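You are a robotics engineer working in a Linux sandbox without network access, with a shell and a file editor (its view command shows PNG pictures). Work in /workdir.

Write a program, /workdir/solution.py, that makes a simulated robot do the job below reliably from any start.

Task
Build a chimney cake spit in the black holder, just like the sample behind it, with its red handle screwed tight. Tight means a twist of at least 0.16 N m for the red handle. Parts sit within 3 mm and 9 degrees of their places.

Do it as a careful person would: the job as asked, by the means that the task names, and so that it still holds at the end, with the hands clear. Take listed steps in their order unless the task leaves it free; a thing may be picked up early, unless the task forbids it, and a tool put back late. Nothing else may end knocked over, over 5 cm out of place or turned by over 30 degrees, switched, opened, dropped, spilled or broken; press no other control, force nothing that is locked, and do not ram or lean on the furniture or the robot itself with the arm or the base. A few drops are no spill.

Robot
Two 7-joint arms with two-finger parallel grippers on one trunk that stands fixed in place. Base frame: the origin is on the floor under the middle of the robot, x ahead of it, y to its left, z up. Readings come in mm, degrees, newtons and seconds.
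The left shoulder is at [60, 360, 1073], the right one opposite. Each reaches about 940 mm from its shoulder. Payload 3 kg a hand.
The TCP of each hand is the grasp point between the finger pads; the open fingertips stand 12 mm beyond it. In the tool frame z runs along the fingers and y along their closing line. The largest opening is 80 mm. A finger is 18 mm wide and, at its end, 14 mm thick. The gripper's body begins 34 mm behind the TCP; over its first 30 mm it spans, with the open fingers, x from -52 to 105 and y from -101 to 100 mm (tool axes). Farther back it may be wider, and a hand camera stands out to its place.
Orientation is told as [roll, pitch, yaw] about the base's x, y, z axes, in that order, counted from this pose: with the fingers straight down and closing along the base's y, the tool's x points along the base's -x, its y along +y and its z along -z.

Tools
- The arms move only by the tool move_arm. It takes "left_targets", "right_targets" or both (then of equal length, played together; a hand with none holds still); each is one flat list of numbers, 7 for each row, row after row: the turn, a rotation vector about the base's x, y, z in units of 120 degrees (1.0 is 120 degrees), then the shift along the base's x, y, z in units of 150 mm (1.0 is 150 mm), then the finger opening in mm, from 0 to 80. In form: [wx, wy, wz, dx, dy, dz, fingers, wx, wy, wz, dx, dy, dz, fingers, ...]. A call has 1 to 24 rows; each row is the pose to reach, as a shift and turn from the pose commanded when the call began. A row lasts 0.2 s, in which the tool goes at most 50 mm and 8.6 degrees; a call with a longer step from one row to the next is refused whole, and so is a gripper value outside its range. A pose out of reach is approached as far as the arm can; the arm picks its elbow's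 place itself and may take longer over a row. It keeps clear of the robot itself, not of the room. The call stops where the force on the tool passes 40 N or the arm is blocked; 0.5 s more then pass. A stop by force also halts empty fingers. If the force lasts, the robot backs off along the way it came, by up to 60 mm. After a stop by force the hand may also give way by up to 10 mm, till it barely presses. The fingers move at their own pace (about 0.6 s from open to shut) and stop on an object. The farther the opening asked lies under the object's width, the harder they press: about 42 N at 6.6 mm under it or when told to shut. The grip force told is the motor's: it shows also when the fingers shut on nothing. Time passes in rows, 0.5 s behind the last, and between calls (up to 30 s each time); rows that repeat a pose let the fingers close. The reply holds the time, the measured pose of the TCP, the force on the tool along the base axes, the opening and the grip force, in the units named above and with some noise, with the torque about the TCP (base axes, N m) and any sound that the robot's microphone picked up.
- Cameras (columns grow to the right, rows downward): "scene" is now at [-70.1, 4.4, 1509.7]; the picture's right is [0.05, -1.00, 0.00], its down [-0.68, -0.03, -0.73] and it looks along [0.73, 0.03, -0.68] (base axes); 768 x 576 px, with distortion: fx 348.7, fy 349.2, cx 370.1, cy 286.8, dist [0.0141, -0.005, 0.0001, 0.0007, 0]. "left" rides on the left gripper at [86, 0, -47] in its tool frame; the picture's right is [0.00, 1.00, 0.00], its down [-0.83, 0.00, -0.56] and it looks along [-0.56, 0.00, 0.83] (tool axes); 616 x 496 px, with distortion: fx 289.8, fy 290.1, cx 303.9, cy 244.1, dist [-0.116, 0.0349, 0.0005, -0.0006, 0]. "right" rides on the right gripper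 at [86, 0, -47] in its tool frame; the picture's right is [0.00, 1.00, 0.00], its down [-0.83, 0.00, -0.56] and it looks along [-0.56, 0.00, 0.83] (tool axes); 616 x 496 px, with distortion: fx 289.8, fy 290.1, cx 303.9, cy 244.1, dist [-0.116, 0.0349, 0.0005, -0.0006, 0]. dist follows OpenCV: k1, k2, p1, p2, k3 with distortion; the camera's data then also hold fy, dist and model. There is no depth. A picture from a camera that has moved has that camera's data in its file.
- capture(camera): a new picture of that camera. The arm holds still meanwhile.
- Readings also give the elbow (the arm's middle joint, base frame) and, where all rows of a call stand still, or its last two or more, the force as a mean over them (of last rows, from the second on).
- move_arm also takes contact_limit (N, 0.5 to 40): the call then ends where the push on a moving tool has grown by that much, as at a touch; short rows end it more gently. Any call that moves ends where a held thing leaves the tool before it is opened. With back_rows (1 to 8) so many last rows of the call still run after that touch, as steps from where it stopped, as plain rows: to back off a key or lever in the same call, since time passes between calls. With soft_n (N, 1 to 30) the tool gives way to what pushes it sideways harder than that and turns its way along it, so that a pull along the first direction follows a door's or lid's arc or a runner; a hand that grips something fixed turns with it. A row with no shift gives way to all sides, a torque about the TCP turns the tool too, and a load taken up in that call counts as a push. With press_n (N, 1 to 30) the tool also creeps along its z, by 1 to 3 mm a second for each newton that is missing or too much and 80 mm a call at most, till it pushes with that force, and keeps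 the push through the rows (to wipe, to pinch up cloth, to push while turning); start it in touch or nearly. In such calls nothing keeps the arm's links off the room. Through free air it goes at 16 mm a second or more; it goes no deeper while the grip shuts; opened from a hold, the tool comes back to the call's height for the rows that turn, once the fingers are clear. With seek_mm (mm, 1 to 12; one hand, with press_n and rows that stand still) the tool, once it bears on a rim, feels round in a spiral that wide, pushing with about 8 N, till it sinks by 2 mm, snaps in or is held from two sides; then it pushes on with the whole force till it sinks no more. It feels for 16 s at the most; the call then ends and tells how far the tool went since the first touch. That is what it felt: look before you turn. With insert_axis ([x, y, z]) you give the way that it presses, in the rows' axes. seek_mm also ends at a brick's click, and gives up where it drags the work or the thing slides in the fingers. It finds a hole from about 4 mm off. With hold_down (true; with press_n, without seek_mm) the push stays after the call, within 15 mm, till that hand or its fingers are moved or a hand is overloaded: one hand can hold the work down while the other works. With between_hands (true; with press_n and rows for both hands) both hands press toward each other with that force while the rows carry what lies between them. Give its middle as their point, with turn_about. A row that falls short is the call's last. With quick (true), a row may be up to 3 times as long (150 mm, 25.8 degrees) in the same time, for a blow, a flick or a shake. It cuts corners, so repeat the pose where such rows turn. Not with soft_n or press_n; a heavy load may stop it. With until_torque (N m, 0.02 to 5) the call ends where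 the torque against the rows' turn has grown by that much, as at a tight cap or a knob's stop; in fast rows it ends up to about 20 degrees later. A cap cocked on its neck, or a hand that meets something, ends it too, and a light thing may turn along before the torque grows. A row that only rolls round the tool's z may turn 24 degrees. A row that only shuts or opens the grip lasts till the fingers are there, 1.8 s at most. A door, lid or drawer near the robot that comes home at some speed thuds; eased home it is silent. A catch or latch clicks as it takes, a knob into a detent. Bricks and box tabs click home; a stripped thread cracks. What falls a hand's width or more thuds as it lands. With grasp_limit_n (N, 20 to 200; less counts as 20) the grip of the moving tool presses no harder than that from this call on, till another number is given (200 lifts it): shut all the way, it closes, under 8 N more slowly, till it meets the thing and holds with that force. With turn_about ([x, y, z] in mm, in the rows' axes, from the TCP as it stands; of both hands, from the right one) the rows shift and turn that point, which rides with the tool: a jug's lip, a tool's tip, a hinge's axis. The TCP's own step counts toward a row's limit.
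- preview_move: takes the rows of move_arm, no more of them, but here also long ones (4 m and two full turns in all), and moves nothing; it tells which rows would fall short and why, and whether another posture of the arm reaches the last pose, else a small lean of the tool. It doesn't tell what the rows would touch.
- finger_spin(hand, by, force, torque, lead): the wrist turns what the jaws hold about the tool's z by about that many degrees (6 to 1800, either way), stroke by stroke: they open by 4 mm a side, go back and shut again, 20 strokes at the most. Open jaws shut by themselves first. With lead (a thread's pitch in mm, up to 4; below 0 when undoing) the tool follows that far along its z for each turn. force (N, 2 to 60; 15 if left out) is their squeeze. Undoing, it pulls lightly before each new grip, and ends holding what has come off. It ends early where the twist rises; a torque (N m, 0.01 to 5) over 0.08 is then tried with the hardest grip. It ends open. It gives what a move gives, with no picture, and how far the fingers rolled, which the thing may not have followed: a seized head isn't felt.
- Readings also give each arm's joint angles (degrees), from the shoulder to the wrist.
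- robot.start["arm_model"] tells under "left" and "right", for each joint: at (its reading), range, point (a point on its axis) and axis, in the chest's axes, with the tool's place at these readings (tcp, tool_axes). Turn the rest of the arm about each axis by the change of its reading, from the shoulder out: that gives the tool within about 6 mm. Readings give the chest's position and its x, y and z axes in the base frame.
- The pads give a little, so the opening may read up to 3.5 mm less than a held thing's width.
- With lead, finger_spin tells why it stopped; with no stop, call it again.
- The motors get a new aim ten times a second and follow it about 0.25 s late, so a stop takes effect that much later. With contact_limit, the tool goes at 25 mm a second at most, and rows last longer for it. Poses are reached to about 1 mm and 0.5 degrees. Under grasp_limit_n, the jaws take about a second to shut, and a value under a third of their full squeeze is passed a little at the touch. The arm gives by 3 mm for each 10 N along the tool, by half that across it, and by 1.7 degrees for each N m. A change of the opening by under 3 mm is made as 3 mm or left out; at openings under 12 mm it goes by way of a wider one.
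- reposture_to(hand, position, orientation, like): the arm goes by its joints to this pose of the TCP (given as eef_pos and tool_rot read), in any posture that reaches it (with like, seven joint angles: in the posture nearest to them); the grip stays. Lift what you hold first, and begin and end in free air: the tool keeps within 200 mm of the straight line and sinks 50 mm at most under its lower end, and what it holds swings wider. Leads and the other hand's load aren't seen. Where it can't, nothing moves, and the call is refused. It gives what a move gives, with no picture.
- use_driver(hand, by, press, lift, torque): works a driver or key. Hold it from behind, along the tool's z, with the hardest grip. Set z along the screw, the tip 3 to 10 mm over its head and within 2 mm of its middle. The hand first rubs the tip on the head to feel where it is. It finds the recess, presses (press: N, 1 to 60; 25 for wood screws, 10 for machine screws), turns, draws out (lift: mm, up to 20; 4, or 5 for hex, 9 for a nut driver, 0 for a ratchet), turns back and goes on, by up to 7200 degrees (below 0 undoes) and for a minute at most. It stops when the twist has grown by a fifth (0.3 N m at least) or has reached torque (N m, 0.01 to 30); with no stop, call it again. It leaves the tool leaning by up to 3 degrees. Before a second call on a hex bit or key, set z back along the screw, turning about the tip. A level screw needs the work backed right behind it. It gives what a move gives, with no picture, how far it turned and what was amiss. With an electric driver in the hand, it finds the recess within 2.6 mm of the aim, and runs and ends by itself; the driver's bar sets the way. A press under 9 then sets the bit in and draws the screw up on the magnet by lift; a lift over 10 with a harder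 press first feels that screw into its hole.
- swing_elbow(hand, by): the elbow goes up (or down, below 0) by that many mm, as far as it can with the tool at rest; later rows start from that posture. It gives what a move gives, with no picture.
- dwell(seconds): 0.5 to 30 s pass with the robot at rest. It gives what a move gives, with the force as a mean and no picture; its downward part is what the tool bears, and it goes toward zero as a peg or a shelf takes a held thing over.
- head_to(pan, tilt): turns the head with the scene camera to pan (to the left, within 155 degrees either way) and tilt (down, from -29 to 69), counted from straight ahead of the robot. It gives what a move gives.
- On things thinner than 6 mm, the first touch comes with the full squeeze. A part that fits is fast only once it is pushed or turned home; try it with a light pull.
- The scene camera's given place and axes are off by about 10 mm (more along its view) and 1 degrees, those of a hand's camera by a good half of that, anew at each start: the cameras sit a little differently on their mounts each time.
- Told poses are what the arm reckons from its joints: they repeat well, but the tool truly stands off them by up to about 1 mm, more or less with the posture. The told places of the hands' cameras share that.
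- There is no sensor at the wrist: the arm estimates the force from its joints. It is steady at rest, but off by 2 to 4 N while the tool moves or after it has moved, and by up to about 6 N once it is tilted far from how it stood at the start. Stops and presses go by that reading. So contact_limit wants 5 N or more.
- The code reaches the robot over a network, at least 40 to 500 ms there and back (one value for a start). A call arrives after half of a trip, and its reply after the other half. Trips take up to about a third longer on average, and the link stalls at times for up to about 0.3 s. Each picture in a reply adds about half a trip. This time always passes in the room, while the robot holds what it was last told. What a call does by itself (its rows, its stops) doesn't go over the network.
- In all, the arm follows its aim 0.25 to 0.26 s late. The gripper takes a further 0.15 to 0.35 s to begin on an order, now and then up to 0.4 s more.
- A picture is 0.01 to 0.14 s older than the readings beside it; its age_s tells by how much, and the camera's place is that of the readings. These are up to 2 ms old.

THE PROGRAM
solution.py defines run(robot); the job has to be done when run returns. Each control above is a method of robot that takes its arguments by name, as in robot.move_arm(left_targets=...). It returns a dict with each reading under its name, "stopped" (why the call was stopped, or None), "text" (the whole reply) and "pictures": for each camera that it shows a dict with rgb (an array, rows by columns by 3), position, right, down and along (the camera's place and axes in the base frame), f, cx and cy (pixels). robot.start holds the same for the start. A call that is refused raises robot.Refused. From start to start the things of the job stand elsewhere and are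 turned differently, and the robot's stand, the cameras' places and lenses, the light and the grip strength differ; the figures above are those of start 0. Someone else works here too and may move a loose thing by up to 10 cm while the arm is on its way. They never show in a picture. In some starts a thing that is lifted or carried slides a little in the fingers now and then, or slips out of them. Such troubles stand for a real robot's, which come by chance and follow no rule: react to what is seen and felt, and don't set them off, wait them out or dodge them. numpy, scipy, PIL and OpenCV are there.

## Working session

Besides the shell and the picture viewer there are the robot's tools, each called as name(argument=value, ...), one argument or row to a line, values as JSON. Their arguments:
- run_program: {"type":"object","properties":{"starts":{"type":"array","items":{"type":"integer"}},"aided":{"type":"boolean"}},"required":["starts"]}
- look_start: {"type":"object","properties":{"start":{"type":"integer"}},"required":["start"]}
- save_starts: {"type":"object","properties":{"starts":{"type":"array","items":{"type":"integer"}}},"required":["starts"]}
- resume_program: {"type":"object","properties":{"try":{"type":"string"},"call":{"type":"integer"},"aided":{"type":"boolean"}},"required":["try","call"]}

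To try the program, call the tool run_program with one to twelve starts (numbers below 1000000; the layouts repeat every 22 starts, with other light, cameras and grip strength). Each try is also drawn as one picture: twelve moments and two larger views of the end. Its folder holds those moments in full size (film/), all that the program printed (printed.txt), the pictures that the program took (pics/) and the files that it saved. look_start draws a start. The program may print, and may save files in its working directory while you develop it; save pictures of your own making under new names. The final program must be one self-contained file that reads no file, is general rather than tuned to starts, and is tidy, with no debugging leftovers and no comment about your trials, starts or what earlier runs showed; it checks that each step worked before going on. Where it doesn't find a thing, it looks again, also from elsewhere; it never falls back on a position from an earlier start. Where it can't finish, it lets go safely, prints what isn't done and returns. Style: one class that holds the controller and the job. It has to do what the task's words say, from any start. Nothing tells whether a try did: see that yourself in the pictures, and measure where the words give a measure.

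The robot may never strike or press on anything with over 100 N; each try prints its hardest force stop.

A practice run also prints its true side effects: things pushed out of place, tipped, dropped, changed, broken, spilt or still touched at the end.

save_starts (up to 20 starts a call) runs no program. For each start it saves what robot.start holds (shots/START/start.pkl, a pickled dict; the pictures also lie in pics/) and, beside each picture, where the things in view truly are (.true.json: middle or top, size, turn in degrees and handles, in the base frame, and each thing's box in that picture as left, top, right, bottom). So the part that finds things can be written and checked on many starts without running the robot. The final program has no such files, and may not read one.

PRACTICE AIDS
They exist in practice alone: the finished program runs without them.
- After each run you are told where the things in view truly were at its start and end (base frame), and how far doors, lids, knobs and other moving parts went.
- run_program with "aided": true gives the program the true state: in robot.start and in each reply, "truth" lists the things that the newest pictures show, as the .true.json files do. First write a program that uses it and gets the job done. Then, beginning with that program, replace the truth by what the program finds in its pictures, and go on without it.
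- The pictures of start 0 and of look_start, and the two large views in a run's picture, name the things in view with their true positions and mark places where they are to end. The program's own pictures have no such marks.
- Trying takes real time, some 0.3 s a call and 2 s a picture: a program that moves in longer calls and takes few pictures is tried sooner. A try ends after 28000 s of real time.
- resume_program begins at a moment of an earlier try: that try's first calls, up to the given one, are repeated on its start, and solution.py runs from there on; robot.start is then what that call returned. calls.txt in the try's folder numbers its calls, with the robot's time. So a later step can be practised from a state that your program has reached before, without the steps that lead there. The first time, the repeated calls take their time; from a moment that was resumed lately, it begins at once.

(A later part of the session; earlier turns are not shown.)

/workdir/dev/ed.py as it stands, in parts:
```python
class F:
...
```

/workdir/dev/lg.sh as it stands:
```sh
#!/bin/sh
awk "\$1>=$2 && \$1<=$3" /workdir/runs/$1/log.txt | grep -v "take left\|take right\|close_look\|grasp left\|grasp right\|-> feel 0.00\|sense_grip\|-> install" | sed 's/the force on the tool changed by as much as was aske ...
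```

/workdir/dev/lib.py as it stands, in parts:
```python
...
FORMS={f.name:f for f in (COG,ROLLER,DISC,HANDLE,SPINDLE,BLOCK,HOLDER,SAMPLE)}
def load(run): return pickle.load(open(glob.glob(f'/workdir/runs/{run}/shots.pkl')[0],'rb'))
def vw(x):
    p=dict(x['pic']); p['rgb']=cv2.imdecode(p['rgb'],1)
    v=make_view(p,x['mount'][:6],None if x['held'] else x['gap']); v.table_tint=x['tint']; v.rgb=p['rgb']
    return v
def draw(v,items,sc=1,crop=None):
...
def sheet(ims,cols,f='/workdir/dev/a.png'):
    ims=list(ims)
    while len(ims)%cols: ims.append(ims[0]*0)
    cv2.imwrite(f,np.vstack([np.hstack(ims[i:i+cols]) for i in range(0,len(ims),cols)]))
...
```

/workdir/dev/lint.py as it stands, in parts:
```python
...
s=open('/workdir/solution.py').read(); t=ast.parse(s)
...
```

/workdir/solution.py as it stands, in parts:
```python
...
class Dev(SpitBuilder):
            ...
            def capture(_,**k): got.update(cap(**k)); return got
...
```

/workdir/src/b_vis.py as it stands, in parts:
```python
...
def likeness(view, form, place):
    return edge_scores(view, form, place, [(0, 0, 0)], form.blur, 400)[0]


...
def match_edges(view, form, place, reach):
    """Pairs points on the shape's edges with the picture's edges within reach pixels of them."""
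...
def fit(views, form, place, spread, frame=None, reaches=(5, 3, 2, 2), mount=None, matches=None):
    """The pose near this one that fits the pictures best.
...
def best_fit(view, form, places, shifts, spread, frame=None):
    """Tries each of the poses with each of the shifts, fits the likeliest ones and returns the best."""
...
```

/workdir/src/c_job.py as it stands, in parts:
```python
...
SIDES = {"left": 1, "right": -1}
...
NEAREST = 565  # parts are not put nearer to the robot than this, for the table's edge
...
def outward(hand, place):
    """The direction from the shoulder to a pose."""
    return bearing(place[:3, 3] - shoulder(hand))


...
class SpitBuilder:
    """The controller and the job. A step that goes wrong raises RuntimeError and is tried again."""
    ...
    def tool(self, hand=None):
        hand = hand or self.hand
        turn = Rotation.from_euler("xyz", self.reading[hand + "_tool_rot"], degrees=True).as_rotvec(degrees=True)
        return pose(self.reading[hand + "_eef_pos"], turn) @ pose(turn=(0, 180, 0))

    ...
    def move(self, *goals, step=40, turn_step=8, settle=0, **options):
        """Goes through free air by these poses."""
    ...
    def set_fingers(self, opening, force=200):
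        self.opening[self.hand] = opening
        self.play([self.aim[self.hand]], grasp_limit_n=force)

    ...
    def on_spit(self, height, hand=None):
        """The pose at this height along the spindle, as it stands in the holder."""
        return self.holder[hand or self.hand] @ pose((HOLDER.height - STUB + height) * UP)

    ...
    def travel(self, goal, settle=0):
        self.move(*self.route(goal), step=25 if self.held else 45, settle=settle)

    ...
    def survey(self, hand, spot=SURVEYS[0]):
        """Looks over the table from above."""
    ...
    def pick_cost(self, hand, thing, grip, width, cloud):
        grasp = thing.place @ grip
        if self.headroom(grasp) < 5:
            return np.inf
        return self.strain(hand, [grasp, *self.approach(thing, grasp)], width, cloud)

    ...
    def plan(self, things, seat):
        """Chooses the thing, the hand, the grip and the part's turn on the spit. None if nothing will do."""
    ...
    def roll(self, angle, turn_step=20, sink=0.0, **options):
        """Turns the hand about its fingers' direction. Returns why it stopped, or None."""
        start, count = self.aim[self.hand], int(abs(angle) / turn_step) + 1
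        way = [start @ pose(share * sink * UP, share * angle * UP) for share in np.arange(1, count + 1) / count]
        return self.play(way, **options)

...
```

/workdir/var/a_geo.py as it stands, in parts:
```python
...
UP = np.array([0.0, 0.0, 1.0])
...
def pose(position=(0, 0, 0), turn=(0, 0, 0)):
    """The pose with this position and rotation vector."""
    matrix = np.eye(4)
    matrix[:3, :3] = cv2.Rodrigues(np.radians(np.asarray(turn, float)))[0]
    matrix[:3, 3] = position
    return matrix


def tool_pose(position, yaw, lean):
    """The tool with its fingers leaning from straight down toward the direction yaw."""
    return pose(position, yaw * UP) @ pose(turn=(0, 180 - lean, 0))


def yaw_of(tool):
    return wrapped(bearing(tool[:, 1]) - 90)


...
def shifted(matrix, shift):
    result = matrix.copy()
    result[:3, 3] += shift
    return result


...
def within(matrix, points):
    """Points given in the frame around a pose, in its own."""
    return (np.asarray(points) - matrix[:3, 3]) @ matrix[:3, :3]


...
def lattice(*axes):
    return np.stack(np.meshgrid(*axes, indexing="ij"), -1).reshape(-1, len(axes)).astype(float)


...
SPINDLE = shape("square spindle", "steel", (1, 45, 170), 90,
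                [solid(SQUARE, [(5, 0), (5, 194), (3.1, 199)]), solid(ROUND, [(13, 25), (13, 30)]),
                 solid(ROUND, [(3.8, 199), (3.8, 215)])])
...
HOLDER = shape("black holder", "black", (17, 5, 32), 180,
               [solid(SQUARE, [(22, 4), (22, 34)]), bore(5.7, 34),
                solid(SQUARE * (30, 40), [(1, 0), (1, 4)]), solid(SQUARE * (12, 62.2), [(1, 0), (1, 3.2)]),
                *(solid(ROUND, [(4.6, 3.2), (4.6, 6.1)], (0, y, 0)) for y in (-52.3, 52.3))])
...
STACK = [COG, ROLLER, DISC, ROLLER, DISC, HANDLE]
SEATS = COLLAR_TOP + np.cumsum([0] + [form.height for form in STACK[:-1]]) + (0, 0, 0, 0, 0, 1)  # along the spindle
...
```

run_program(
  starts=[72,73,74,75,76,77,78,79,80,81,82,83],
  aided=true,
)

```text
start 72: the program ran to its end; ended at 643 s after 288 calls; force stops 0; side effects: none; picture: runs/042_start72/film.png
truly, at the start (base frame, mm): square spindle middle [809.0, -239.0, 852.0], turned -102.0 degrees; brass cog middle [684.0, 16.0, 749.0], turned -89.0 degrees; wooden roller middle [836.0, 159.0, 771.0], turned -60.0 degrees; guard disc middle [691.0, -194.0, 747.0], turned -29.0 degrees; wooden roller middle [743.0, 293.0, 771.0], turned -152.0 degrees; guard disc middle [620.0, 253.0, 747.0], turned -125.0 degrees; red handle middle [644.0, -305.0, 777.0], turned -103.0 degrees; spindle block middle [809.0, -239.0, 755.0], turned -102.0 degrees
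truly, at the end (base frame, mm): square spindle middle [770.0, 0.0, 856.0], turned -92.0 degrees; brass cog middle [770.0, 0.0, 788.0], turned -94.0 degrees; wooden roller middle [770.0, 0.0, 904.0], turned -92.0 degrees; guard disc middle [770.0, 0.0, 942.0], turned 0.0 degrees; wooden roller middle [770.0, 0.0, 828.0], turned 178.0 degrees; guard disc middle [770.0, 0.0, 866.0], turned 178.0 degrees; red handle middle [770.0, 0.0, 987.0], turned -83.0 degrees
179.2 take failed brass cog [54.4 37.1 1. ] yaw -6 tilt 0/0
204.2 slid slide [ 0.8 0. -2.8] [-0.1 -0. -0.2] bras at [ 769.4 -1.4 1003.9] err [-0.5 -1.4 2.9] yaw 0 tilt 0/0 NOM [ 0.9 -0.6 0.5] yaw -0 tilt 0/0
286.0 let go high wooden roller 16
clock 642.4 feels 33

start 73: the program ran to its end; ended at 547 s after 258 calls; force stops 0; side effects: none; picture: runs/042_start73/film.png
truly, at the start (base frame, mm): square spindle middle [824.0, -181.0, 852.0], turned -109.0 degrees; brass cog middle [641.0, 60.0, 749.0], turned -85.0 degrees; wooden roller middle [776.0, 126.0, 771.0], turned -71.0 degrees; guard disc middle [654.0, -89.0, 747.0], turned -29.0 degrees; wooden roller middle [883.0, 257.0, 771.0], turned -93.0 degrees; guard disc middle [705.0, 243.0, 747.0], turned -131.0 degrees; red handle middle [730.0, -183.0, 777.0], turned -92.0 degrees; spindle block middle [824.0, -181.0, 755.0], turned -109.0 degrees
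truly, at the end (base frame, mm): square spindle middle [770.0, -1.0, 856.0], turned -91.0 degrees; brass cog middle [770.0, -1.0, 788.0], turned -91.0 degrees; wooden roller middle [770.0, 0.0, 828.0], turned -90.0 degrees; guard disc middle [770.0, 0.0, 942.0], turned -1.0 degrees; wooden roller middle [770.0, 0.0, 904.0], turned -91.0 degrees; guard disc middle [770.0, -1.0, 866.0], turned 179.0 degrees; red handle middle [770.0, -1.0, 987.0], turned -52.0 degrees
166.6 take failed brass cog [ 24.4 -52.7 0.2] yaw 4 tilt 0/0
clock 546.5 feels 33

start 74: the program ran to its end; ended at 545 s after 258 calls; force stops 0; side effects: none; picture: runs/042_start74/film.png
truly, at the start (base frame, mm): square spindle middle [898.0, -204.0, 852.0], turned -113.0 degrees; brass cog middle [658.0, 61.0, 749.0], turned -58.0 degrees; wooden roller middle [755.0, 131.0, 771.0], turned -104.0 degrees; guard disc middle [700.0, -182.0, 747.0], turned -65.0 degrees; wooden roller middle [760.0, 300.0, 771.0], turned -154.0 degrees; guard disc middle [613.0, 252.0, 747.0], turned -125.0 degrees; red handle middle [748.0, -309.0, 777.0], turned -121.0 degrees
truly, at the end (base frame, mm): square spindle middle [770.0, 0.0, 856.0], turned -92.0 degrees; brass cog middle [770.0, 0.0, 788.0], turned -89.0 degrees; wooden roller middle [770.0, 0.0, 828.0], turned -90.0 degrees; guard disc middle [770.0, 0.0, 942.0], turned -5.0 degrees; wooden roller middle [770.0, 0.0, 904.0], turned 178.0 degrees; guard disc middle [770.0, -1.0, 866.0], turned 178.0 degrees; red handle middle [770.0, 0.0, 987.0], turned -107.0 degrees
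182.6 slid slide [ 0.4 0. -2.3] [ 0. -0. 0.] bras at [ 769.1 1.5 1002. ] err [-0.9 1.5 1. ] yaw 0 tilt 0/0 NOM [-0.1 0.6 -1. ] yaw 0 tilt 0/0
256.1 let go high wooden roller 16
347.9 let go high wooden roller 14
clock 544.6 feels 32

start 75: the program ran to its end; ended at 558 s after 264 calls; force stops 0; side effects: none; picture: runs/042_start75/film.png
truly, at the start (base frame, mm): square spindle middle [871.0, -186.0, 852.0], turned -54.0 degrees; brass cog middle [710.0, 116.0, 749.0], turned -52.0 degrees; wooden roller middle [830.0, 154.0, 771.0], turned -59.0 degrees; guard disc middle [723.0, -177.0, 747.0], turned -78.0 degrees; wooden roller middle [750.0, 297.0, 771.0], turned -84.0 degrees; guard disc middle [699.0, 215.0, 747.0], turned -85.0 degrees; red handle middle [739.0, -263.0, 777.0], turned -89.0 degrees
truly, at the end (base frame, mm): square spindle middle [770.0, 0.0, 856.0], turned -2.0 degrees; brass cog middle [770.0, 0.0, 788.0], turned -91.0 degrees; wooden roller middle [770.0, 0.0, 904.0], turned -92.0 degrees; guard disc middle [770.0, 0.0, 942.0], turned 4.0 degrees; wooden roller middle [770.0, 0.0, 828.0], turned -94.0 degrees; guard disc middle [770.0, 0.0, 866.0], turned -91.0 degrees; red handle middle [770.0, 0.0, 987.0], turned -65.0 degrees
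225.3 take failed wooden roller [-46.1 85.9 0.5] yaw 1 tilt 0/0
266.6 let go high wooden roller 15
clock 558.1 feels 33

start 76: the program ran to its end; ended at 921 s after 410 calls; force stops 0; side effects: none; picture: runs/042_start76/film.png
truly, at the start (base frame, mm): square spindle middle [933.0, -106.0, 852.0], turned -95.0 degrees; brass cog middle [622.0, 127.0, 749.0], turned -85.0 degrees; wooden roller middle [709.0, 66.0, 771.0], turned -77.0 degrees; guard disc middle [708.0, -171.0, 747.0], turned -54.0 degrees; wooden roller middle [773.0, 324.0, 771.0], turned -136.0 degrees; guard disc middle [626.0, 228.0, 747.0], turned -74.0 degrees; red handle middle [662.0, -313.0, 777.0], turned -88.0 degrees
truly, at the end (base frame, mm): square spindle middle [770.0, 0.0, 856.0], turned -91.0 degrees; brass cog middle [770.0, 0.0, 788.0], turned -1.0 degrees; wooden roller middle [769.0, 0.0, 828.0], turned -96.0 degrees; guard disc middle [769.0, 0.0, 942.0], turned -95.0 degrees; wooden roller middle [769.0, 0.0, 904.0], turned 179.0 degrees; guard disc middle [769.0, 0.0, 866.0], turned -92.0 degrees; red handle middle [770.0, 0.0, 987.0], turned -72.0 degrees
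193.8 slid slide [ 1.4 0. -4.8] [ 0.1 -0. 0.3] bras at [ 767.9 -3.8 1006.3] err [-1.2 -0.7 3.3] yaw -0 tilt 0/0 NOM [ 0.3 1.8 -0.8] yaw 0 tilt 0/0
255.3 slid slide [-1.6 0. 3.1] [ 0. -0. 0.] wood at [772.5 -1.5 997. ] err [ 0.6 -0.4 1. ] yaw 0 tilt 0/0 NOM [-1.4 1.2 3.3] yaw 0 tilt 0/0
275.5 let go high wooden roller 12
308.9 slid slide [-0.7 0. 2.5] [0. 0. 0.1] guar at [771.2 -1.1 996.9] err [0.2 0.9 0.9] yaw -1 tilt 0/0 NOM [-1.1 1.6 2.9] yaw -1 tilt 0/0
352.2 heard: thud
352.2 ERROR the held thing left the tool in install:wooden roller put_on>engage>travel
380.0 fallen plan_rescue left cost 13.0 [738.9 93.1 765.6] y-96 l35 turn 0
393.9 ERROR the held thing left the tool in install:wooden roller pick>take
...
721.0 slid slide [ 1.7 0. -3.2] [-0. -0. -0.] guar at [ 767.4 -0.9 1004.9] err [-0.6 0.1 3.9] yaw 0 tilt 0/0 NOM [2.1 0.1 1.4] yaw 0 tilt 0/0
762.7 slid slide [-0.6 0. -3.1] [ 0. -0. 0.] red at [ 768.7 -1.4 1005. ] err [-1.3 -0.5 4.5] yaw 0 tilt 0/0 NOM [-0.7 -0.1 1.4] yaw 0 tilt 0/0
clock 920.5 feels 44

start 77: the program ran to its end; ended at 654 s after 286 calls; force stops 0; side effects: none; picture: runs/042_start77/film.png
truly, at the start (base frame, mm): square spindle middle [807.0, -161.0, 852.0], turned -77.0 degrees; brass cog middle [646.0, 171.0, 749.0], turned -99.0 degrees; wooden roller middle [822.0, 186.0, 771.0], turned -85.0 degrees; guard disc middle [648.0, -33.0, 747.0], turned -28.0 degrees; wooden roller middle [943.0, 232.0, 771.0], turned -105.0 degrees; guard disc middle [723.0, 221.0, 747.0], turned -91.0 degrees; red handle middle [611.0, -165.0, 777.0], turned -63.0 degrees; spindle block middle [807.0, -161.0, 755.0], turned -77.0 degrees
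truly, at the end (base frame, mm): brass cog middle [770.0, -1.0, 788.0], turned 179.0 degrees; wooden roller middle [770.0, 0.0, 828.0], turned -92.0 degrees; guard disc middle [770.0, -1.0, 942.0], turned -1.0 degrees; wooden roller middle [770.0, -1.0, 904.0], turned -90.0 degrees; guard disc middle [770.0, -1.0, 866.0], turned -92.0 degrees; red handle middle [770.0, 0.0, 987.0], turned -44.0 degrees
248.2 take failed wooden roller [31.3 65.2 -0.2] yaw 1 tilt 0/0
clock 654.0 feels 34

start 78: the program ran to its end; ended at 605 s after 278 calls; force stops 0; side effects: none; picture: runs/042_start78/film.png
truly, at the start (base frame, mm): square spindle middle [916.0, -135.0, 852.0], turned -92.0 degrees; brass cog middle [701.0, 180.0, 749.0], turned -83.0 degrees; wooden roller middle [822.0, 164.0, 771.0], turned -98.0 degrees; guard disc middle [787.0, -141.0, 747.0], turned -65.0 degrees; wooden roller middle [769.0, 277.0, 771.0], turned -90.0 degrees; guard disc middle [694.0, 257.0, 747.0], turned -84.0 degrees; red handle middle [724.0, -303.0, 777.0], turned -84.0 degrees
truly, at the end (base frame, mm): square spindle middle [770.0, 0.0, 856.0], turned -92.0 degrees; brass cog middle [770.0, -1.0, 788.0], turned 177.0 degrees; wooden roller middle [770.0, 0.0, 904.0], turned -91.0 degrees; guard disc middle [770.0, 0.0, 942.0], turned -92.0 degrees; wooden roller middle [770.0, 0.0, 828.0], turned -91.0 degrees; guard disc middle [770.0, -1.0, 866.0], turned -91.0 degrees; red handle middle [770.0, 0.0, 987.0], turned -69.0 degrees
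109.9 slid slide [15.9 0. 10.4] [0. 0. 0.] squa at [ 914.8 -134.3 799.6] err [-1.2 0.3 17.1] yaw -0 tilt 0/0 NOM [-0.9 0.2 36.1] yaw 0 tilt 0/0
272.1 let go high wooden roller 15
375.6 let go high wooden roller 16
clock 604.5 feels 32

start 79: the program ran to its end; ended at 577 s after 266 calls; force stops 0; side effects: none; picture: runs/042_start79/film.png
truly, at the start (base frame, mm): square spindle middle [869.0, -150.0, 852.0], turned -79.0 degrees; brass cog middle [608.0, 70.0, 749.0], turned -71.0 degrees; wooden roller middle [806.0, 168.0, 771.0], turned -93.0 degrees; guard disc middle [670.0, -162.0, 747.0], turned -51.0 degrees; wooden roller middle [713.0, 282.0, 771.0], turned -100.0 degrees; guard disc middle [685.0, 195.0, 747.0], turned -66.0 degrees; red handle middle [695.0, -249.0, 777.0], turned -130.0 degrees; spindle block middle [869.0, -150.0, 755.0], turned -79.0 degrees
truly, at the end (base frame, mm): square spindle middle [770.0, 0.0, 856.0], turned -91.0 degrees; brass cog middle [770.0, 0.0, 788.0], turned -89.0 degrees; wooden roller middle [770.0, 0.0, 904.0], turned -91.0 degrees; guard disc middle [770.0, 0.0, 942.0], turned -4.0 degrees; wooden roller middle [770.0, 0.0, 828.0], turned -91.0 degrees; guard disc middle [770.0, 0.0, 866.0], turned -91.0 degrees; red handle middle [770.0, 0.0, 987.0], turned -114.0 degrees
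258.0 let go high wooden roller 15
clock 577.0 feels 32

start 80: the program ran to its end; ended at 611 s after 261 calls; force stops 0; side effects: none; picture: runs/042_start80/film.png
truly, at the start (base frame, mm): square spindle middle [835.0, -232.0, 852.0], turned -98.0 degrees; brass cog middle [602.0, 104.0, 749.0], turned -64.0 degrees; wooden roller middle [739.0, 190.0, 771.0], turned -67.0 degrees; guard disc middle [711.0, -207.0, 747.0], turned -47.0 degrees; wooden roller middle [837.0, 299.0, 771.0], turned -106.0 degrees; guard disc middle [654.0, 264.0, 747.0], turned -113.0 degrees; red handle middle [681.0, -292.0, 777.0], turned -109.0 degrees; spindle block middle [835.0, -232.0, 755.0], turned -98.0 degrees
truly, at the end (base frame, mm): square spindle middle [770.0, 0.0, 856.0], turned -91.0 degrees; brass cog middle [770.0, 0.0, 788.0], turned -87.0 degrees; wooden roller middle [769.0, 0.0, 828.0], turned -91.0 degrees; guard disc middle [770.0, 0.0, 942.0], turned 2.0 degrees; wooden roller middle [770.0, 0.0, 904.0], turned -92.0 degrees; guard disc middle [770.0, 0.0, 866.0], turned -92.0 degrees; red handle middle [770.0, 0.0, 987.0], turned -88.0 degrees
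244.8 take failed wooden roller [23.6 54.4 0.2] yaw 1 tilt 0/0
289.5 let go high wooden roller 16
396.3 let go high wooden roller 16
clock 611.3 feels 33

start 81: the program ran to its end; ended at 583 s after 276 calls; force stops 0; side effects: none; picture: runs/042_start81/film.png
truly, at the start (base frame, mm): square spindle middle [826.0, -132.0, 852.0], turned -108.0 degrees; brass cog middle [615.0, 82.0, 749.0], turned -39.0 degrees; wooden roller middle [733.0, 105.0, 771.0], turned -61.0 degrees; guard disc middle [628.0, -112.0, 747.0], turned -88.0 degrees; wooden roller middle [883.0, 281.0, 771.0], turned -122.0 degrees; guard disc middle [720.0, 222.0, 747.0], turned -66.0 degrees; red handle middle [690.0, -187.0, 777.0], turned -102.0 degrees; spindle block middle [826.0, -132.0, 755.0], turned -108.0 degrees; sample spit middle [931.0, 37.0, 886.0], turned -66.0 degrees
truly, at the end (base frame, mm): square spindle middle [770.0, 0.0, 856.0], turned -91.0 degrees; brass cog middle [770.0, 0.0, 788.0], turned 2.0 degrees; wooden roller middle [770.0, 0.0, 828.0], turned -7.0 degrees; guard disc middle [770.0, 0.0, 942.0], turned -87.0 degrees; wooden roller middle [770.0, -1.0, 904.0], turned 178.0 degrees; guard disc middle [770.0, -1.0, 866.0], turned -91.0 degrees; red handle middle [770.0, 0.0, 987.0], turned -80.0 degrees
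246.6 let go high wooden roller 16
clock 583.0 feels 33

start 82: the program ran to its end; ended at 542 s after 268 calls; force stops 0; side effects: none; picture: runs/042_start82/film.png
truly, at the start (base frame, mm): square spindle middle [811.0, -175.0, 852.0], turned -62.0 degrees; brass cog middle [626.0, 87.0, 749.0], turned -36.0 degrees; wooden roller middle [777.0, 132.0, 771.0], turned -90.0 degrees; guard disc middle [690.0, -54.0, 747.0], turned -65.0 degrees; wooden roller middle [849.0, 170.0, 771.0], turned -103.0 degrees; guard disc middle [714.0, 227.0, 747.0], turned -81.0 degrees; red handle middle [826.0, -296.0, 777.0], turned -92.0 degrees; spindle block middle [811.0, -175.0, 755.0], turned -62.0 degrees
truly, at the end (base frame, mm): square spindle middle [770.0, 0.0, 856.0], turned -1.0 degrees; brass cog middle [770.0, 0.0, 788.0], turned -1.0 degrees; wooden roller middle [769.0, 0.0, 828.0], turned -91.0 degrees; guard disc middle [770.0, 0.0, 942.0], turned -90.0 degrees; wooden roller middle [770.0, 0.0, 904.0], turned -92.0 degrees; guard disc middle [770.0, 0.0, 866.0], turned -91.0 degrees; red handle middle [770.0, 0.0, 987.0], turned -30.0 degrees
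245.2 let go high wooden roller 16
268.0 take failed guard disc [-78. -61.2 0.4] yaw 0 tilt 0/0
clock 542.2 feels 33

start 83: the program ran to its end; ended at 674 s after 272 calls; force stops 0; side effects: none; picture: runs/042_start83/film.png
truly, at the start (base frame, mm): square spindle middle [927.0, -168.0, 852.0], turned -113.0 degrees; brass cog middle [733.0, 164.0, 749.0], turned -53.0 degrees; wooden roller middle [716.0, 75.0, 771.0], turned -89.0 degrees; guard disc middle [637.0, -35.0, 747.0], turned -25.0 degrees; wooden roller middle [849.0, 323.0, 771.0], turned -120.0 degrees; guard disc middle [611.0, 242.0, 747.0], turned -83.0 degrees; red handle middle [650.0, -166.0, 777.0], turned -110.0 degrees
truly, at the end (base frame, mm): brass cog middle [770.0, 0.0, 788.0], turned -2.0 degrees; wooden roller middle [770.0, 0.0, 828.0], turned -93.0 degrees; guard disc middle [770.0, 0.0, 942.0], turned -4.0 degrees; wooden roller middle [770.0, 0.0, 904.0], turned 179.0 degrees; guard disc middle [770.0, -1.0, 866.0], turned -91.0 degrees; red handle middle [770.0, 0.0, 987.0], turned -95.0 degrees
260.6 let go high brass cog 19
clock 673.5 feels 32
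```

```bash
cd /workdir; grep '!!' runs/042_start76/log.txt | sed 's/  */ /g' | cut -c1-150 | tail -n +5; grep -A12 "calibrate" runs/042_start76/log.txt | grep -- "->"; grep -h -- "-> \[7[67]" runs/042_start*/log.txt | sed 's/  */ /g'
```

```text
 352.2 !! heard: thud
 352.2 !! ERROR the held thing left the tool in install:wooden roller put_on>engage>travel
 380.0 !! fallen plan_rescue left cost 13.0 [738.9 93.1 765.6] y-96 l35 turn 0
 393.9 !! ERROR the held thing left the tool in install:wooden roller pick>take
 402.9 !! fallen plan_rescue left cost 11.6 [740.2 94. 765.6] y-96 l15 turn 0
 434.4 !! fallen plan left cost 6.4 [629. 184.1 765.6] y-6 l34 turn 0
 447.0 !! ERROR the held thing left the tool in install:wooden roller pick>take
 460.0 !! fallen plan right cost 10.2 [608.2 179. 765.6] y174 l34 turn 0
 480.6 !! ERROR the held thing left the tool in install:wooden roller pick>take
 511.9 !! fallen plan right cost 11.1 [576.8 279.7 765.6] y173 l34 turn 0
 538.2 !! ERROR the held thing left the tool in install:wooden roller put_on>engage>travel
 584.5 !! fallen plan_rescue left cost 7.8 [572.9 234.8 765.6] y-52 l15 turn 0
 614.0 !! fallen plan left cost 8.1 [616.7 241.6 765.6] y-112 l34 turn 0
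 641.4 !! slid slide [-2.3 0. 2.6] [ 0. -0. 0.] wood at [773.5 -0.5 996.8] err [ 2.6 0.4 -2.2] yaw -5 tilt 0/180 NOM [-0.8 0.4 -2.7] yaw -5 tilt 0/180
 688.5 !! ERROR the held thing left the tool in install:guard disc pick>take
 721.0 !! slid slide [ 1.7 0. -3.2] [-0. -0. -0.] guar at [ 767.4 -0.9 1004.9] err [-0.6 0.1 3.9] yaw 0 tilt 0/0 NOM [2.1 0.1 1.4] yaw 0 tilt 0/0
 762.7 !! slid slide [-0.6 0. -3.1] [ 0. -0. 0.] red at [ 768.7 -1.4 1005. ] err [-1.3 -0.5 4.5] yaw 0 tilt 0/0 NOM [-0.7 -0.1 1.4] yaw 0 tilt 0/0
 50.3 -> [770.6 -0.4 742.7] [ 1.8 6.8 -6.3 0.5 -0.2 0.2]
 85.8 -> [769.6 -0.5 739.4] [ 1.1 -4.4 -13.6 -0.7 -0.4 -0.1]
 48.0 -> [770.2 0.6 740. ] [ 1.1 1.4 -1.6 -0.1 0.4 0.6]
 80.9 -> [770.6 -0.5 740.4] [ 0. 4.3 -0.4 -0.1 -0.5 -0.1]
 48.8 -> [769.7 0.4 738.8] [-2.6 -2.8 11.6 -0. 0.1 0.3]
 81.6 -> [769.9 0.1 740.7] [-0.4 -0.9 -6.4 -0.4 -0.1 0.6]
 48.7 -> [770.5 -1. 740.7] [ 2.3 4.2 -5.4 0.7 0.5 -0.4]
 81.3 -> [770. 0.6 740.3] [-4.5 2.9 9.8 -0.2 0.1 -0.3]
 50.0 -> [769.8 -0.7 743.4] [-1.1 13. -7. -0.1 0.8 -0.4]
 85.3 -> [770.4 -0.2 737.9] [ -0.2 -5.9 -18. 0.2 0.3 -0.3]
 55.1 -> [769.7 0. 739.2] [-1. 5.4 -1.2 -0.6 -0.4 -0. ]
 93.4 -> [770.1 -0.5 740.3] [ 0.8 -0.2 -3.1 0.4 0.2 -0.4]
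 52.4 -> [769.9 -0.5 740.1] [ 0.6 -3.1 -1.7 -0.3 -0. 0.4]
 87.5 -> [769.9 0.1 740.3] [ 2.3 0.4 -11.3 0.4 -0.3 -0.4]
 50.4 -> [769.6 0.6 739.8] [ 1.2 1. -2.5 0.2 0.2 -0. ]
 85.4 -> [770.4 0.5 740.4] [ 1.4 -0.4 6. 0.3 0.3 0.3]
 53.1 -> [769.6 -0.2 740.6] [-1.4 3.3 -9.6 -0.3 0.2 0.3]
 89.3 -> [770. -0.1 739.8] [-4.5 -1.4 13.1 -0.8 0.6 -0.3]
 50.0 -> [770.3 -0.1 739.9] [ 2.2 3. -2.4 0.1 -0.1 0.1]
 84.2 -> [770.4 0.5 740.5] [-4. -3.3 9.9 -0.1 -0.2 -0.6]
 44.6 -> [769.5 -0.6 740.9] [-2.1 2.4 -0.7 -0.8 1. 0.1]
 76.3 -> [769.9 -0.2 740. ] [-2. 0.2 5.4 -0. 0.4 -0.3]
 56.0 -> [770.4 -0.1 740.6] [-1.2 2. 12.3 0.1 0.4 -0.2]
 94.8 -> [770.3 -0.2 740. ] [ 6.6 2.2 7. 0.5 0. -0.4]
```

```bash
cd /workdir && cat > /tmp/t.py <<'EOF'
exec(open('/workdir/dev/lib.py').read())
ims=[]
for run,hand in (('042_start75','right'),('042_start75','left'),('042_start76','right')):
    S=load(run)
    for x in S:
        if x['tag'][-1].startswith('calibrate') and x['hand']==hand:
            v=vw(x); ims.append(draw(v,[(HOLDER,S[-1]['holder'][hand])],1.0,300)); print(run,hand,round(likeness(v,HOLDER,S[-1]['holder'][hand]),2),x['pic'].get('age_s'))
sheet(ims,5)
EOF
python3 /tmp/t.py; grep -h -- "-> \[7[67]" runs/0[34]*_start*/log.txt | sed 's/[][]/ /g' | awk '{print int($5+0.5)}' | sort -n | uniq -c
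```

```text
042_start75 right 0.69 0.041
042_start75 right 0.61 0.046
042_start75 right 0.69 0.04
042_start75 right 0.77 0.034
042_start75 right 0.62 0.043
042_start75 left 0.68 0.026
042_start75 left 0.58 0.021
042_start75 left 0.71 0.036
042_start75 left 0.75 0.052
042_start75 left 0.58 0.051
042_start76 right 0.57 0.031
042_start76 right 0.57 0.021
042_start76 right 0.59 0.048
042_start76 right 0.56 0.043
042_start76 right 0.62 0.032
      1 738
     20 739
     59 740
     34 741
      2 742
      2 743
```

View /workdir/dev/a.png

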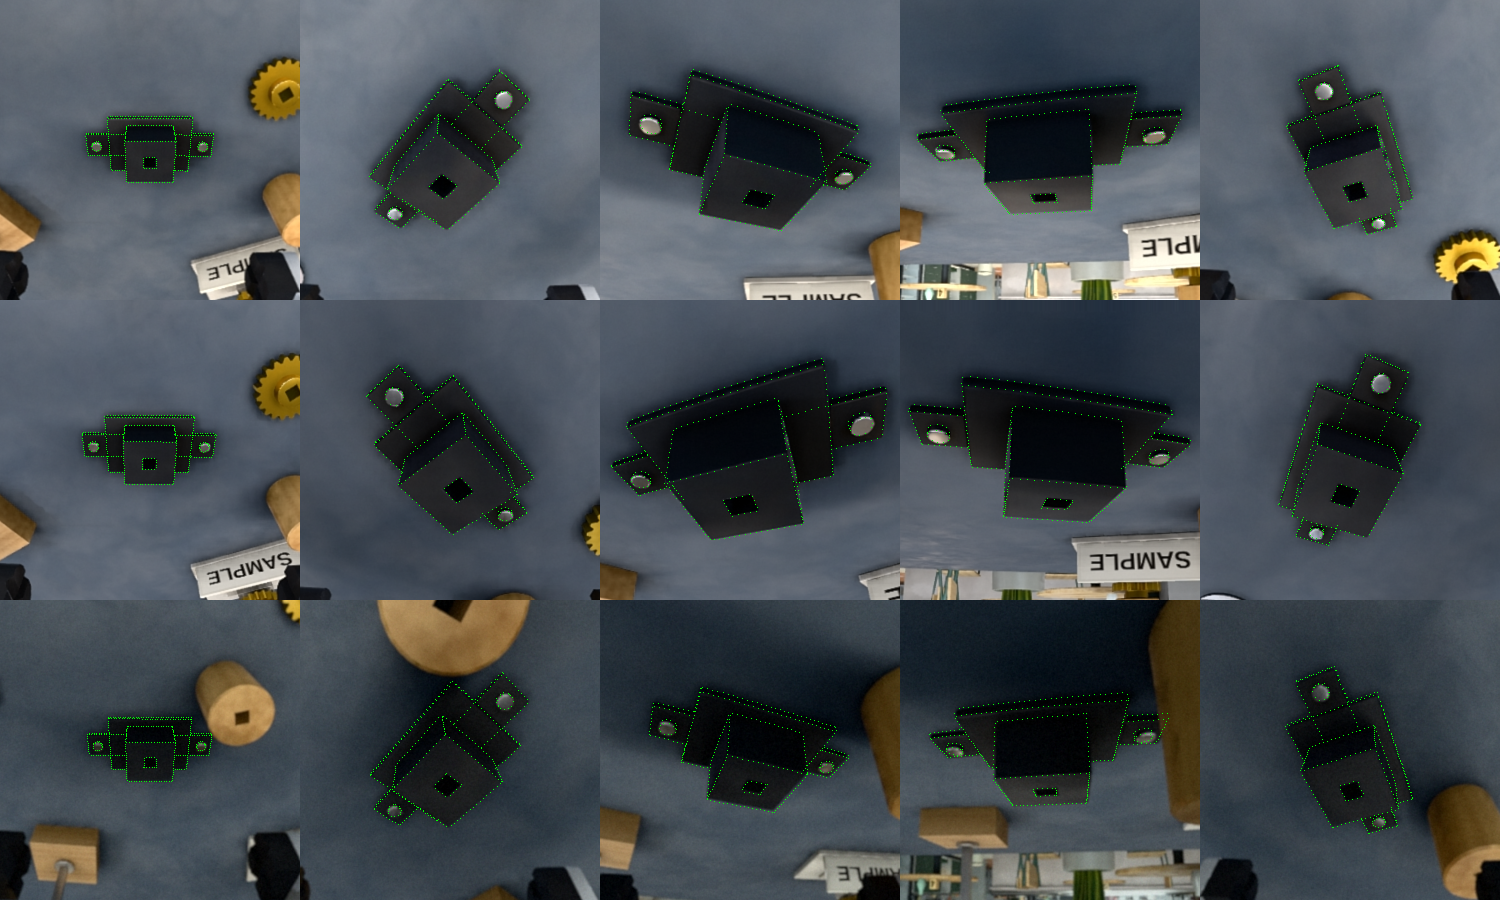

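```bash
cd /workdir && cat > /tmp/t.py <<'EOF'
exec(open('/workdir/dev/lib.py').read())
for run,hand in (('042_start75','right'),('042_start75','left'),('042_start76','right'),('042_start76','left'),('042_start74','right'),('042_start77','left')):
    S=load(run); X=[x for x in S if x['tag'][-1].startswith('calibrate') and x['hand']==hand]
    mount=X[0]['mount'].copy(); V=[vw(x) for x in X]
    for v in V: v.mount=mount
    place=S[-1]['holder'][hand]; print(run,hand,place[:3,3],mount,V[0].focal,V[0].centre,V[0].dist)
    for k in range(2):
        m=[match_edges(v,HOLDER,place,2) for v in V]
        place=fit(V,HOLDER,place,(10,10,10,0,0,5),reaches=(20,3,2,2),mount=mount,matches=m); print('  ',place[:3,3],mount)
    for v in V:
        p=fit([v],HOLDER,place,(10,10,10,0,0,0),reaches=(2,2)); print('     ',within(v.told,p[:3,3])-within(v.told,place[:3,3]),round(np.linalg.norm(v.told[:3,3]-place[:3,3])))
EOF
python3 /tmp/t.py; ls runs/042_start75/pics | head; cat runs/042_start75/pics/$(ls runs/042_start75/pics | grep json | head -1) | head -40
```

```text
042_start75 right [770.51  -0.96 740.68] [ 2.29  4.18 -5.4   0.65  0.48 -0.41] [289.8 290.1] [303.9 244.1] [-0.12  0.03  0.   -0.    0.  ]
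   [770.51  -0.96 740.68] [ 2.28  4.19 -5.4   0.65  0.49 -0.41]
   [770.51  -0.96 740.68] [ 2.29  4.18 -5.4   0.65  0.48 -0.41]
      [-0.14 -0.06  0.48] 284
      [-0.09  0.07 -0.57] 182
      [-0.28 -0.03  0.21] 146
      [ 0.27 -0.07  0.09] 145
      [ 0.13  0.02 -0.06] 189
042_start75 left [770.04   0.64 740.27] [-4.49  2.94  9.77 -0.24  0.1  -0.33] [289.8 290.1] [303.9 244.1] [-0.12  0.03  0.   -0.    0.  ]
   [770.05   0.65 740.28] [-4.48  2.96  9.77 -0.24  0.1  -0.33]
   [770.05   0.65 740.29] [-4.49  2.96  9.78 -0.24  0.11 -0.33]
      [ 0.09 -0.08 -0.21] 287
      [ 0.02  0.1  -0.59] 188
      [ 0.2  -0.05  0.07] 147
      [-0.19 -0.37  0.78] 150
      [-0.18  0.32 -0.57] 186
042_start76 right [769.78  -0.72 743.41] [-1.05 12.96 -6.97 -0.12  0.75 -0.4 ] [289.8 290.1] [303.9 244.1] [-0.12  0.03  0.   -0.    0.  ]
   [769.8   -0.75 743.39] [-1.03 12.98 -7.   -0.11  0.74 -0.38]
   [769.8   -0.76 743.39] [-1.03 13.01 -7.02 -0.11  0.74 -0.38]
      [ 0.06  0.03 -1.  ] 289
      [-0.14  0.1  -0.36] 185
      [-0.54 -0.59  0.1 ] 175
      [ 0.75  0.57 -1.25] 157
      [0.01 0.2  0.31] 189
042_start76 left [770.38  -0.19 737.89] [ -0.24  -5.95 -17.98   0.19   0.27  -0.26] [289.8 290.1] [303.9 244.1] [-0.12  0.03  0.   -0.    0.  ]
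   [770.38  -0.2  737.87] [ -0.26  -6.   -18.01   0.18   0.28  -0.27]
   [770.38  -0.2  737.87] [ -0.25  -5.98 -17.98   0.18   0.27  -0.26]
      [ 0.02  0.07 -0.35] 286
      [ 0.17  0.   -0.32] 187
      [0.04 0.43 1.36] 146
      [ 0.01 -0.78  1.87] 167
      [-0.05 -0.14 -1.21] 186
042_start74 right [769.67   0.41 738.84] [-2.58 -2.82 11.57 -0.02  0.15  0.32] [289.8 290.1] [303.9 244.1] [-0.12  0.03  0.   -0.    0.  ]
   [769.67   0.4  738.83] [-2.58 -2.82 11.57 -0.02  0.14  0.32]
   [769.68   0.4  738.83] [-2.59 -2.83 11.57 -0.02  0.14  0.32]
      [ 0.09  0.07 -0.51] 287
      [-0.26  0.09 -0.55] 190
      [0.01 0.21 0.13] 146
      [ 0.07 -0.23  0.19] 151
      [-0.05 -0.34 -0.37] 184
042_start77 left [770.06  -0.55 740.3 ] [ 0.85 -0.23 -3.12  0.35  0.19 -0.35] [289.8 290.1] [303.9 244.1] [-0.12  0.03  0.   -0.    0.  ]
   [770.06  -0.54 740.29] [ 0.85 -0.23 -3.11  0.36  0.19 -0.36]
   [770.06  -0.55 740.3 ] [ 0.85 -0.22 -3.12  0.36  0.19 -0.36]
      [ 0.04 -0.04  0.08] 286
      [ 0.03 -0.06  0.17] 185
      [0.25 0.   0.22] 148
      [-0.14 -0.05 -0.02] 149
      [-0.1   0.04 -0.43] 186
000_left.json
000_left.png
000_right.json
000_right.png
000_scene.json
000_scene.png
003_left.json
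003_left.png
007_right.json
007_right.png
{"position": [480.6, 307.5, 1097.8], "right": [0.001, 1.0, -0.0003], "down": [0.828, -0.0007, 0.5608], "along": [0.5608, -0.0009, -0.828], "f": 289.8, "cx": 303.9, "cy": 244.1, "fy": 290.1, "dist": [-0.116, 0.0349, 0.0005, -0.0006, 0], "model": "radial", "age_s": 0.036}
```

```bash
cd /workdir && cat > dev/t21.py <<'EOF'
exec(open('/workdir/dev/lib.py').read())
from multiprocessing import Pool
def job(run):
    S=load(run); H=S[-1]['holder']; z=np.mean([p[2,3] for p in H.values()]); out=[]
    for hand in SIDES:
        X=[x for x in S if x['tag'][-1].startswith('calibrate') and x['hand']==hand][-5:]
        m0=X[0]['mount'].copy(); mount=m0.copy(); V=[vw(x) for x in X]
        for v in V: v.mount=mount
        p=fit(V,HOLDER,shifted(H[hand],(z-H[hand][2,3])*UP),(10,10,0,0,0,5),reaches=(20,2),mount=mount,matches=[match_edges(v,HOLDER,H[hand],2) for v in V])
        E=[]
        for m,h in ((m0,H[hand]),(mount,p)):
            e=[]
            for x in S:
                if x['hand']==hand and x['tag'][-1].startswith('sense_grip') and x['held'] and x['held'][0]!=SPINDLE.name:
                    v=vw(x); v.mount=m; f=FORMS[x['held'][0]]; ex=x['tool']@x['held'][1]
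                    q=best_fit(v,f,[ex],lattice(*[range(-4,5,2)]*3),(2,2,2,0,0,0)); e.append(q[:3,3]-ex[:3,3])
            E.append(np.median(e,0) if e else np.zeros(3))
        out.append((run,hand,np.r_[H[hand][:3,3]-(770,0,740),p[:3,3]-(770,0,740),E[0],E[1]]))
    return out
runs=[d.split('/')[1] for d in sorted(glob.glob('runs/0[34]*/shots.pkl')) if d[5:8] in('033','034','042')]
with Pool(4) as p: R=sum(p.map(job,runs),[])
A=np.array([r[2] for r in R]); np.set_printoptions(precision=1)
for r in R:
    if abs(r[2][2])>1.2 or abs(r[2][6:]).max()>2.5: print(*r)
np.set_printoptions(precision=2); print(A.mean(0)); print(A.std(0)); print(abs(A).max(0))
EOF
time python3 dev/t21.py
```

```text
033_start54 right [ 0.8  0.   1.3  0.8 -0.   0.7  0.4 -0.1  1.2 -0.1 -0.3  0.8]
033_start55 left [-0.2 -0.9  1.6 -0.2 -0.9  0.9 -0.3  0.   0.9 -0.5  0.2  0.3]
034_start67 left [-0.   0.7  1.3 -0.   0.8 -0.1 -1.2  0.8  2.  -1.7  1.   0.6]
034_start67 right [-0.4  0.7 -1.5 -0.3  0.9 -0.1  0.5  0.5 -0.1  1.3  1.2  0.9]
042_start72 right [ 0.6 -0.4  2.7  0.6 -0.5  1.  -1.5 -0.8  2.3 -2.6 -1.6  0.6]
042_start76 left [ 0.4 -0.2 -2.1  0.5 -0.2  0.6  1.4 -1.6 -2.1  1.6 -2.2  0.3]
042_start76 right [-0.2 -0.7  3.4 -0.2 -0.8  0.6 -0.4 -1.   3.  -1.2 -1.   0.4]
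[ 0.   -0.03  0.13  0.   -0.02  0.13 -0.1   0.01  0.59 -0.1   0.01  0.57]
[0.42 0.48 0.86 0.43 0.5  0.48 0.56 0.43 0.77 0.79 0.54 0.42]
[1.35 1.38 3.41 1.37 1.35 1.03 1.52 1.55 3.04 2.61 2.16 1.68]
real	1m10.433s
user	2m10.927s
sys	0m4.756s
```

```bash
cd /workdir && cat > /tmp/e.py <<'EOF'
exec(open('dev/ed.py').read())
with F('src/c_job.py') as f:
    f('''        self.holder = {}  # as each hand measures it
''','''        self.holder = {}  # as each hand measures it
        self.holder_views = {}
''')
    f('''        self.holder[hand] = holder.place = place
        self.table = np.mean([place[2, 3] for place in self.holder.values()])
        self.survey(hand)
        return True
''','''        self.holder[hand] = holder.place = place
        self.holder_views[hand] = views
        self.share_height()
        self.survey(hand)
        return True

    def share_height(self):
        """Takes the mean of the hands' measures as the table's height, and fits their cameras to it."""
        self.table = np.mean([place[2, 3] for place in self.holder.values()])
        for hand, views in self.holder_views.items():
            place = self.holder[hand]
            self.holder[hand] = fit(views, HOLDER, shifted(place, (self.table - place[2, 3]) * UP),
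                                    (10, 10, 0, 0, 0, 5), reaches=(20, 2), mount=self.mount[hand],
                                    matches=[match_edges(view, HOLDER, place, 2) for view in views])
''')
    f('''        self.tight = False
        self.hand = None''','''        self.vain_searches = 0
        self.tight = False
        self.hand = None''')
    f('''                raise RuntimeError(f"no {form.name} is to be seen within reach")
''','''                self.vain_searches += 1
                trouble = RuntimeError if self.vain_searches < 4 else LookupError  # which ends the job
                raise trouble(f"no {form.name} is to be seen within reach")
''')
    f('''could not be put in its place", 9)''','''could not be put in its place", 14)''')
with F('dev/hook.py') as f:
    f("if h>12: s.say","if h>25: s.say")
EOF
python3 /tmp/e.py && ./mk.sh final && python3 dev/lint.py; awk 'length>120' solution.py; ./mk.sh; dev/lg.sh 042_start76 434 545 | grep -v "pic \|stock\|travel\|plan left wood\|plan right wood" | cut -c1-140
```

```text
1507 lines
 434.4 !! fallen plan left cost 6.4 [629. 184.1 765.6] y-6 l34 turn 0
 437.1 -> wood at [586.7 179.6 765.6] err [-1.5 -0.7 0.6] yaw -0 tilt 90/90
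 440.9 feel left [626.4 175.4 765.6] y-6 l34
 445.4 -> grasp True
 447.0 row 5 (left hand): the held thing left the tool; the commanded pose is now the measured one [625.9 175.6 806.1] y-6 l34 [0.8, 1.3, -0
 447.0 !! ERROR the held thing left the tool in install:wooden roller pick>take
 447.0 let_go_safely left
 448.5 install left wooden roller 124.00 3
 448.5 survey left left
 460.0 pick left wooden roller 124.00
 460.0 !! fallen plan right cost 10.2 [608.2 179. 765.6] y174 l34 turn 0
 470.0 -> wood at [645.5 175.1 765.6] err [-2.4 0.2 0.6] yaw 0 tilt 90/90
 474.1 feel right [605.7 179.2 765.6] y174 l34
 478.7 -> grasp True
 480.6 row 7 (right hand): the held thing left the tool; the commanded pose is now the measured one [605. 179. 819.5] y174 l34 [0.4, -0.6, -
 480.6 !! ERROR the held thing left the tool in install:wooden roller pick>take
 480.6 let_go_safely right
 482.1 install right wooden roller 124.00 4
 482.1 survey right right
 492.4 pick right wooden roller 124.00
 492.4 plan right 124.00
 492.4 no plan
 492.4 plan_rescue right 
 492.4 no plan
 492.4 survey right right 610 160 0
 497.3 plan right 124.00
 497.3 no plan
 497.3 plan_rescue right 
 497.3 no plan
 497.3 survey right right 660 330 -25
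 502.9 plan right 124.00
 502.9 no plan
 502.9 plan_rescue right 
 502.9 no plan
 502.9 survey right left 610 160 0
 511.9 !! fallen plan right cost 11.1 [576.8 279.7 765.6] y173 l34 turn 0
 524.9 -> wood at [613.6 275.1 765.6] err [-3.2 0.2 0.6] yaw 0 tilt 90/90
 528.7 feel right [573.9 280.4 765.6] y172 l34
 533.4 -> grasp True
 535.5 -> took wooden roller 
 535.5 put_on right 124.00
 535.5 engage right 215.00 2.00
 538.2 row 9 (right hand): the held thing left the tool; the commanded pose is now the measured one [617.4 178.8 893.5] y116 l5 [0.4, -0.2, 
 538.2 let_go_safely right
 539.7 install right wooden roller 124.00 5
 539.7 survey right right
```

```bash
cd /workdir && cat > /tmp/e.py <<'EOF'
exec(open('dev/ed.py').read())
with F('src/c_job.py') as f:
    f('''            cost = self.pick_cost(plan.hand, aside, plan.grip, plan.width, cloud) + np.hypot(*centre[:2] - (x, y)) / 200
''','''            cost = np.hypot(*centre[:2] - (x, y)) / 200 + 100 / (x - NEAREST)
            cost += self.pick_cost(plan.hand, aside, plan.grip, plan.width, cloud)
''')
EOF
python3 /tmp/e.py; cat src/a_geo.py src/b_vis.py src/c_job.py > solution.py; cat >> solution.py <<'EOF'

def run(robot):
    b=SpitBuilder(robot); b.hand='right'; b.holder={h:pose((770,0,740)) for h in SIDES}; b.built=[(SPINDLE,0),*zip(STACK,SEATS)]
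    point, yaw = b.on_spit(SEATS[-1] + 50)[:3, 3], outward(b.hand, b.on_spit(0))
    over, leaning = tool_pose(point, yaw, 1.5), tool_pose(point, yaw, 25)
    b.opening[b.hand] = 49
    b.travel(leaning @ pose(-65 * UP)); b.move(leaning, over, step=20)
    def show():
        m=robot.dwell(seconds=1)['right_moment'][2]
        T={t['name']:t['yaw'] for t in robot.capture(camera='scene')['truth']+robot.capture(camera='right')['truth']}
        return '%.2f/%s/%s'%(m,T.get('red handle'),T.get('square spindle'))
    print('open',show()); b.set_fingers(0,36); out=[show()]
    for k in range(14):
        b.roll(-1.9); out.append(show())
    print(*out); b.set_fingers(49); print('open',show())
EOF
tail -1 runs/042_start79/calls.txt
```

```text
266 577.0 s move_arm
```

resume_program(
  try="042_start79",
  call=266,
  aided=true,
)

```text
start 79: the program ran to its end; ended at 640 s after 69 calls; force stops 0; side effects: none; picture: runs/043_start79/film.png
truly, at the start (base frame, mm): square spindle middle [869.0, -150.0, 852.0], turned -79.0 degrees; brass cog middle [608.0, 70.0, 749.0], turned -71.0 degrees; wooden roller middle [806.0, 168.0, 771.0], turned -93.0 degrees; guard disc middle [670.0, -162.0, 747.0], turned -51.0 degrees; wooden roller middle [713.0, 282.0, 771.0], turned -100.0 degrees; guard disc middle [685.0, 195.0, 747.0], turned -66.0 degrees; red handle middle [695.0, -249.0, 777.0], turned -130.0 degrees; spindle block middle [869.0, -150.0, 755.0], turned -79.0 degrees
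truly, at the end (base frame, mm): square spindle middle [770.0, 0.0, 856.0], turned -84.0 degrees; brass cog middle [770.0, 0.0, 788.0], turned -82.0 degrees; wooden roller middle [770.0, 0.0, 904.0], turned -84.0 degrees; guard disc middle [770.0, 0.0, 942.0], turned 3.0 degrees; wooden roller middle [770.0, 0.0, 828.0], turned -83.0 degrees; guard disc middle [770.0, -1.0, 866.0], turned -84.0 degrees; red handle middle [770.0, 0.0, 987.0], turned -88.0 degrees; sample spit middle [966.0, 0.0, 886.0], turned -120.0 degrees; spindle block middle [869.0, -150.0, 755.0], turned -79.0 degrees
open -0.06/-114.0/-91.0
-0.08/-114.0/-91.0 -0.17/-112.0/-89.0 -0.08/-110.0/-87.0 -0.10/-108.0/-85.0 0.11/-106.0/-84.0 -0.09/-105.0/-83.0 -0.12/-103.0/-83.0 -0.17/-101.0/-83.0 -0.11/-99.0/-83.0 -0.20/-97.0/-83.0 -0.29/-95.0/-83.0 -0.26/-94.0/-83.0 -0.32/-92.0/-83.0 -0.02/-90.0/-83.0 -0.12/-88.0/-83.0
open -0.02/-88.0/-84.0
```

```bash
cd /workdir && cat > dev/tight_tail.py <<'EOF'

def run(robot):
    b=SpitBuilder(robot); b.hand='right'; b.holder={h:pose((770,0,740)) for h in SIDES}; b.built=[(SPINDLE,0),*zip(STACK,SEATS)]
    point, yaw = b.on_spit(SEATS[-1] + 50)[:3, 3], outward(b.hand, b.on_spit(0))
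    over, leaning = tool_pose(point, yaw, 1.5), tool_pose(point, yaw, 25)
    b.opening[b.hand] = 49
    b.travel(leaning @ pose(-65 * UP)); b.move(leaning, over, step=20)
    def show():
        m=np.mean([robot.dwell(seconds=.5)['right_moment'][2] for _ in range(20)])
        T={t['name']:t['yaw'] for t in robot.capture(camera='scene')['truth']+robot.capture(camera='right')['truth']}
        return '%.0f:%.2f/%.0f/%.0f'%(yaw-yaw_of(b.tool()),m,T.get('red handle',999),T.get('square spindle',999))
    print('open',show()); b.set_fingers(0,200); print(b.reading['right_grip_force'],show())
    for name,seq in (('on',[3,3,2,2,2,2]),('off',[-8,-8,-4,-4,-8,-8,-15,-15,-15,-30]),('on',[20,15,15,15,10,10,8,6,6,4,4,4])):
        out=[]
        for a in seq: b.roll(a,turn_step=3); out.append(show())
        print(name,*out)
    b.set_fingers(49); print('open',show())
EOF
cat src/a_geo.py src/b_vis.py src/c_job.py dev/tight_tail.py > solution.py
```

```text
(no output)
```

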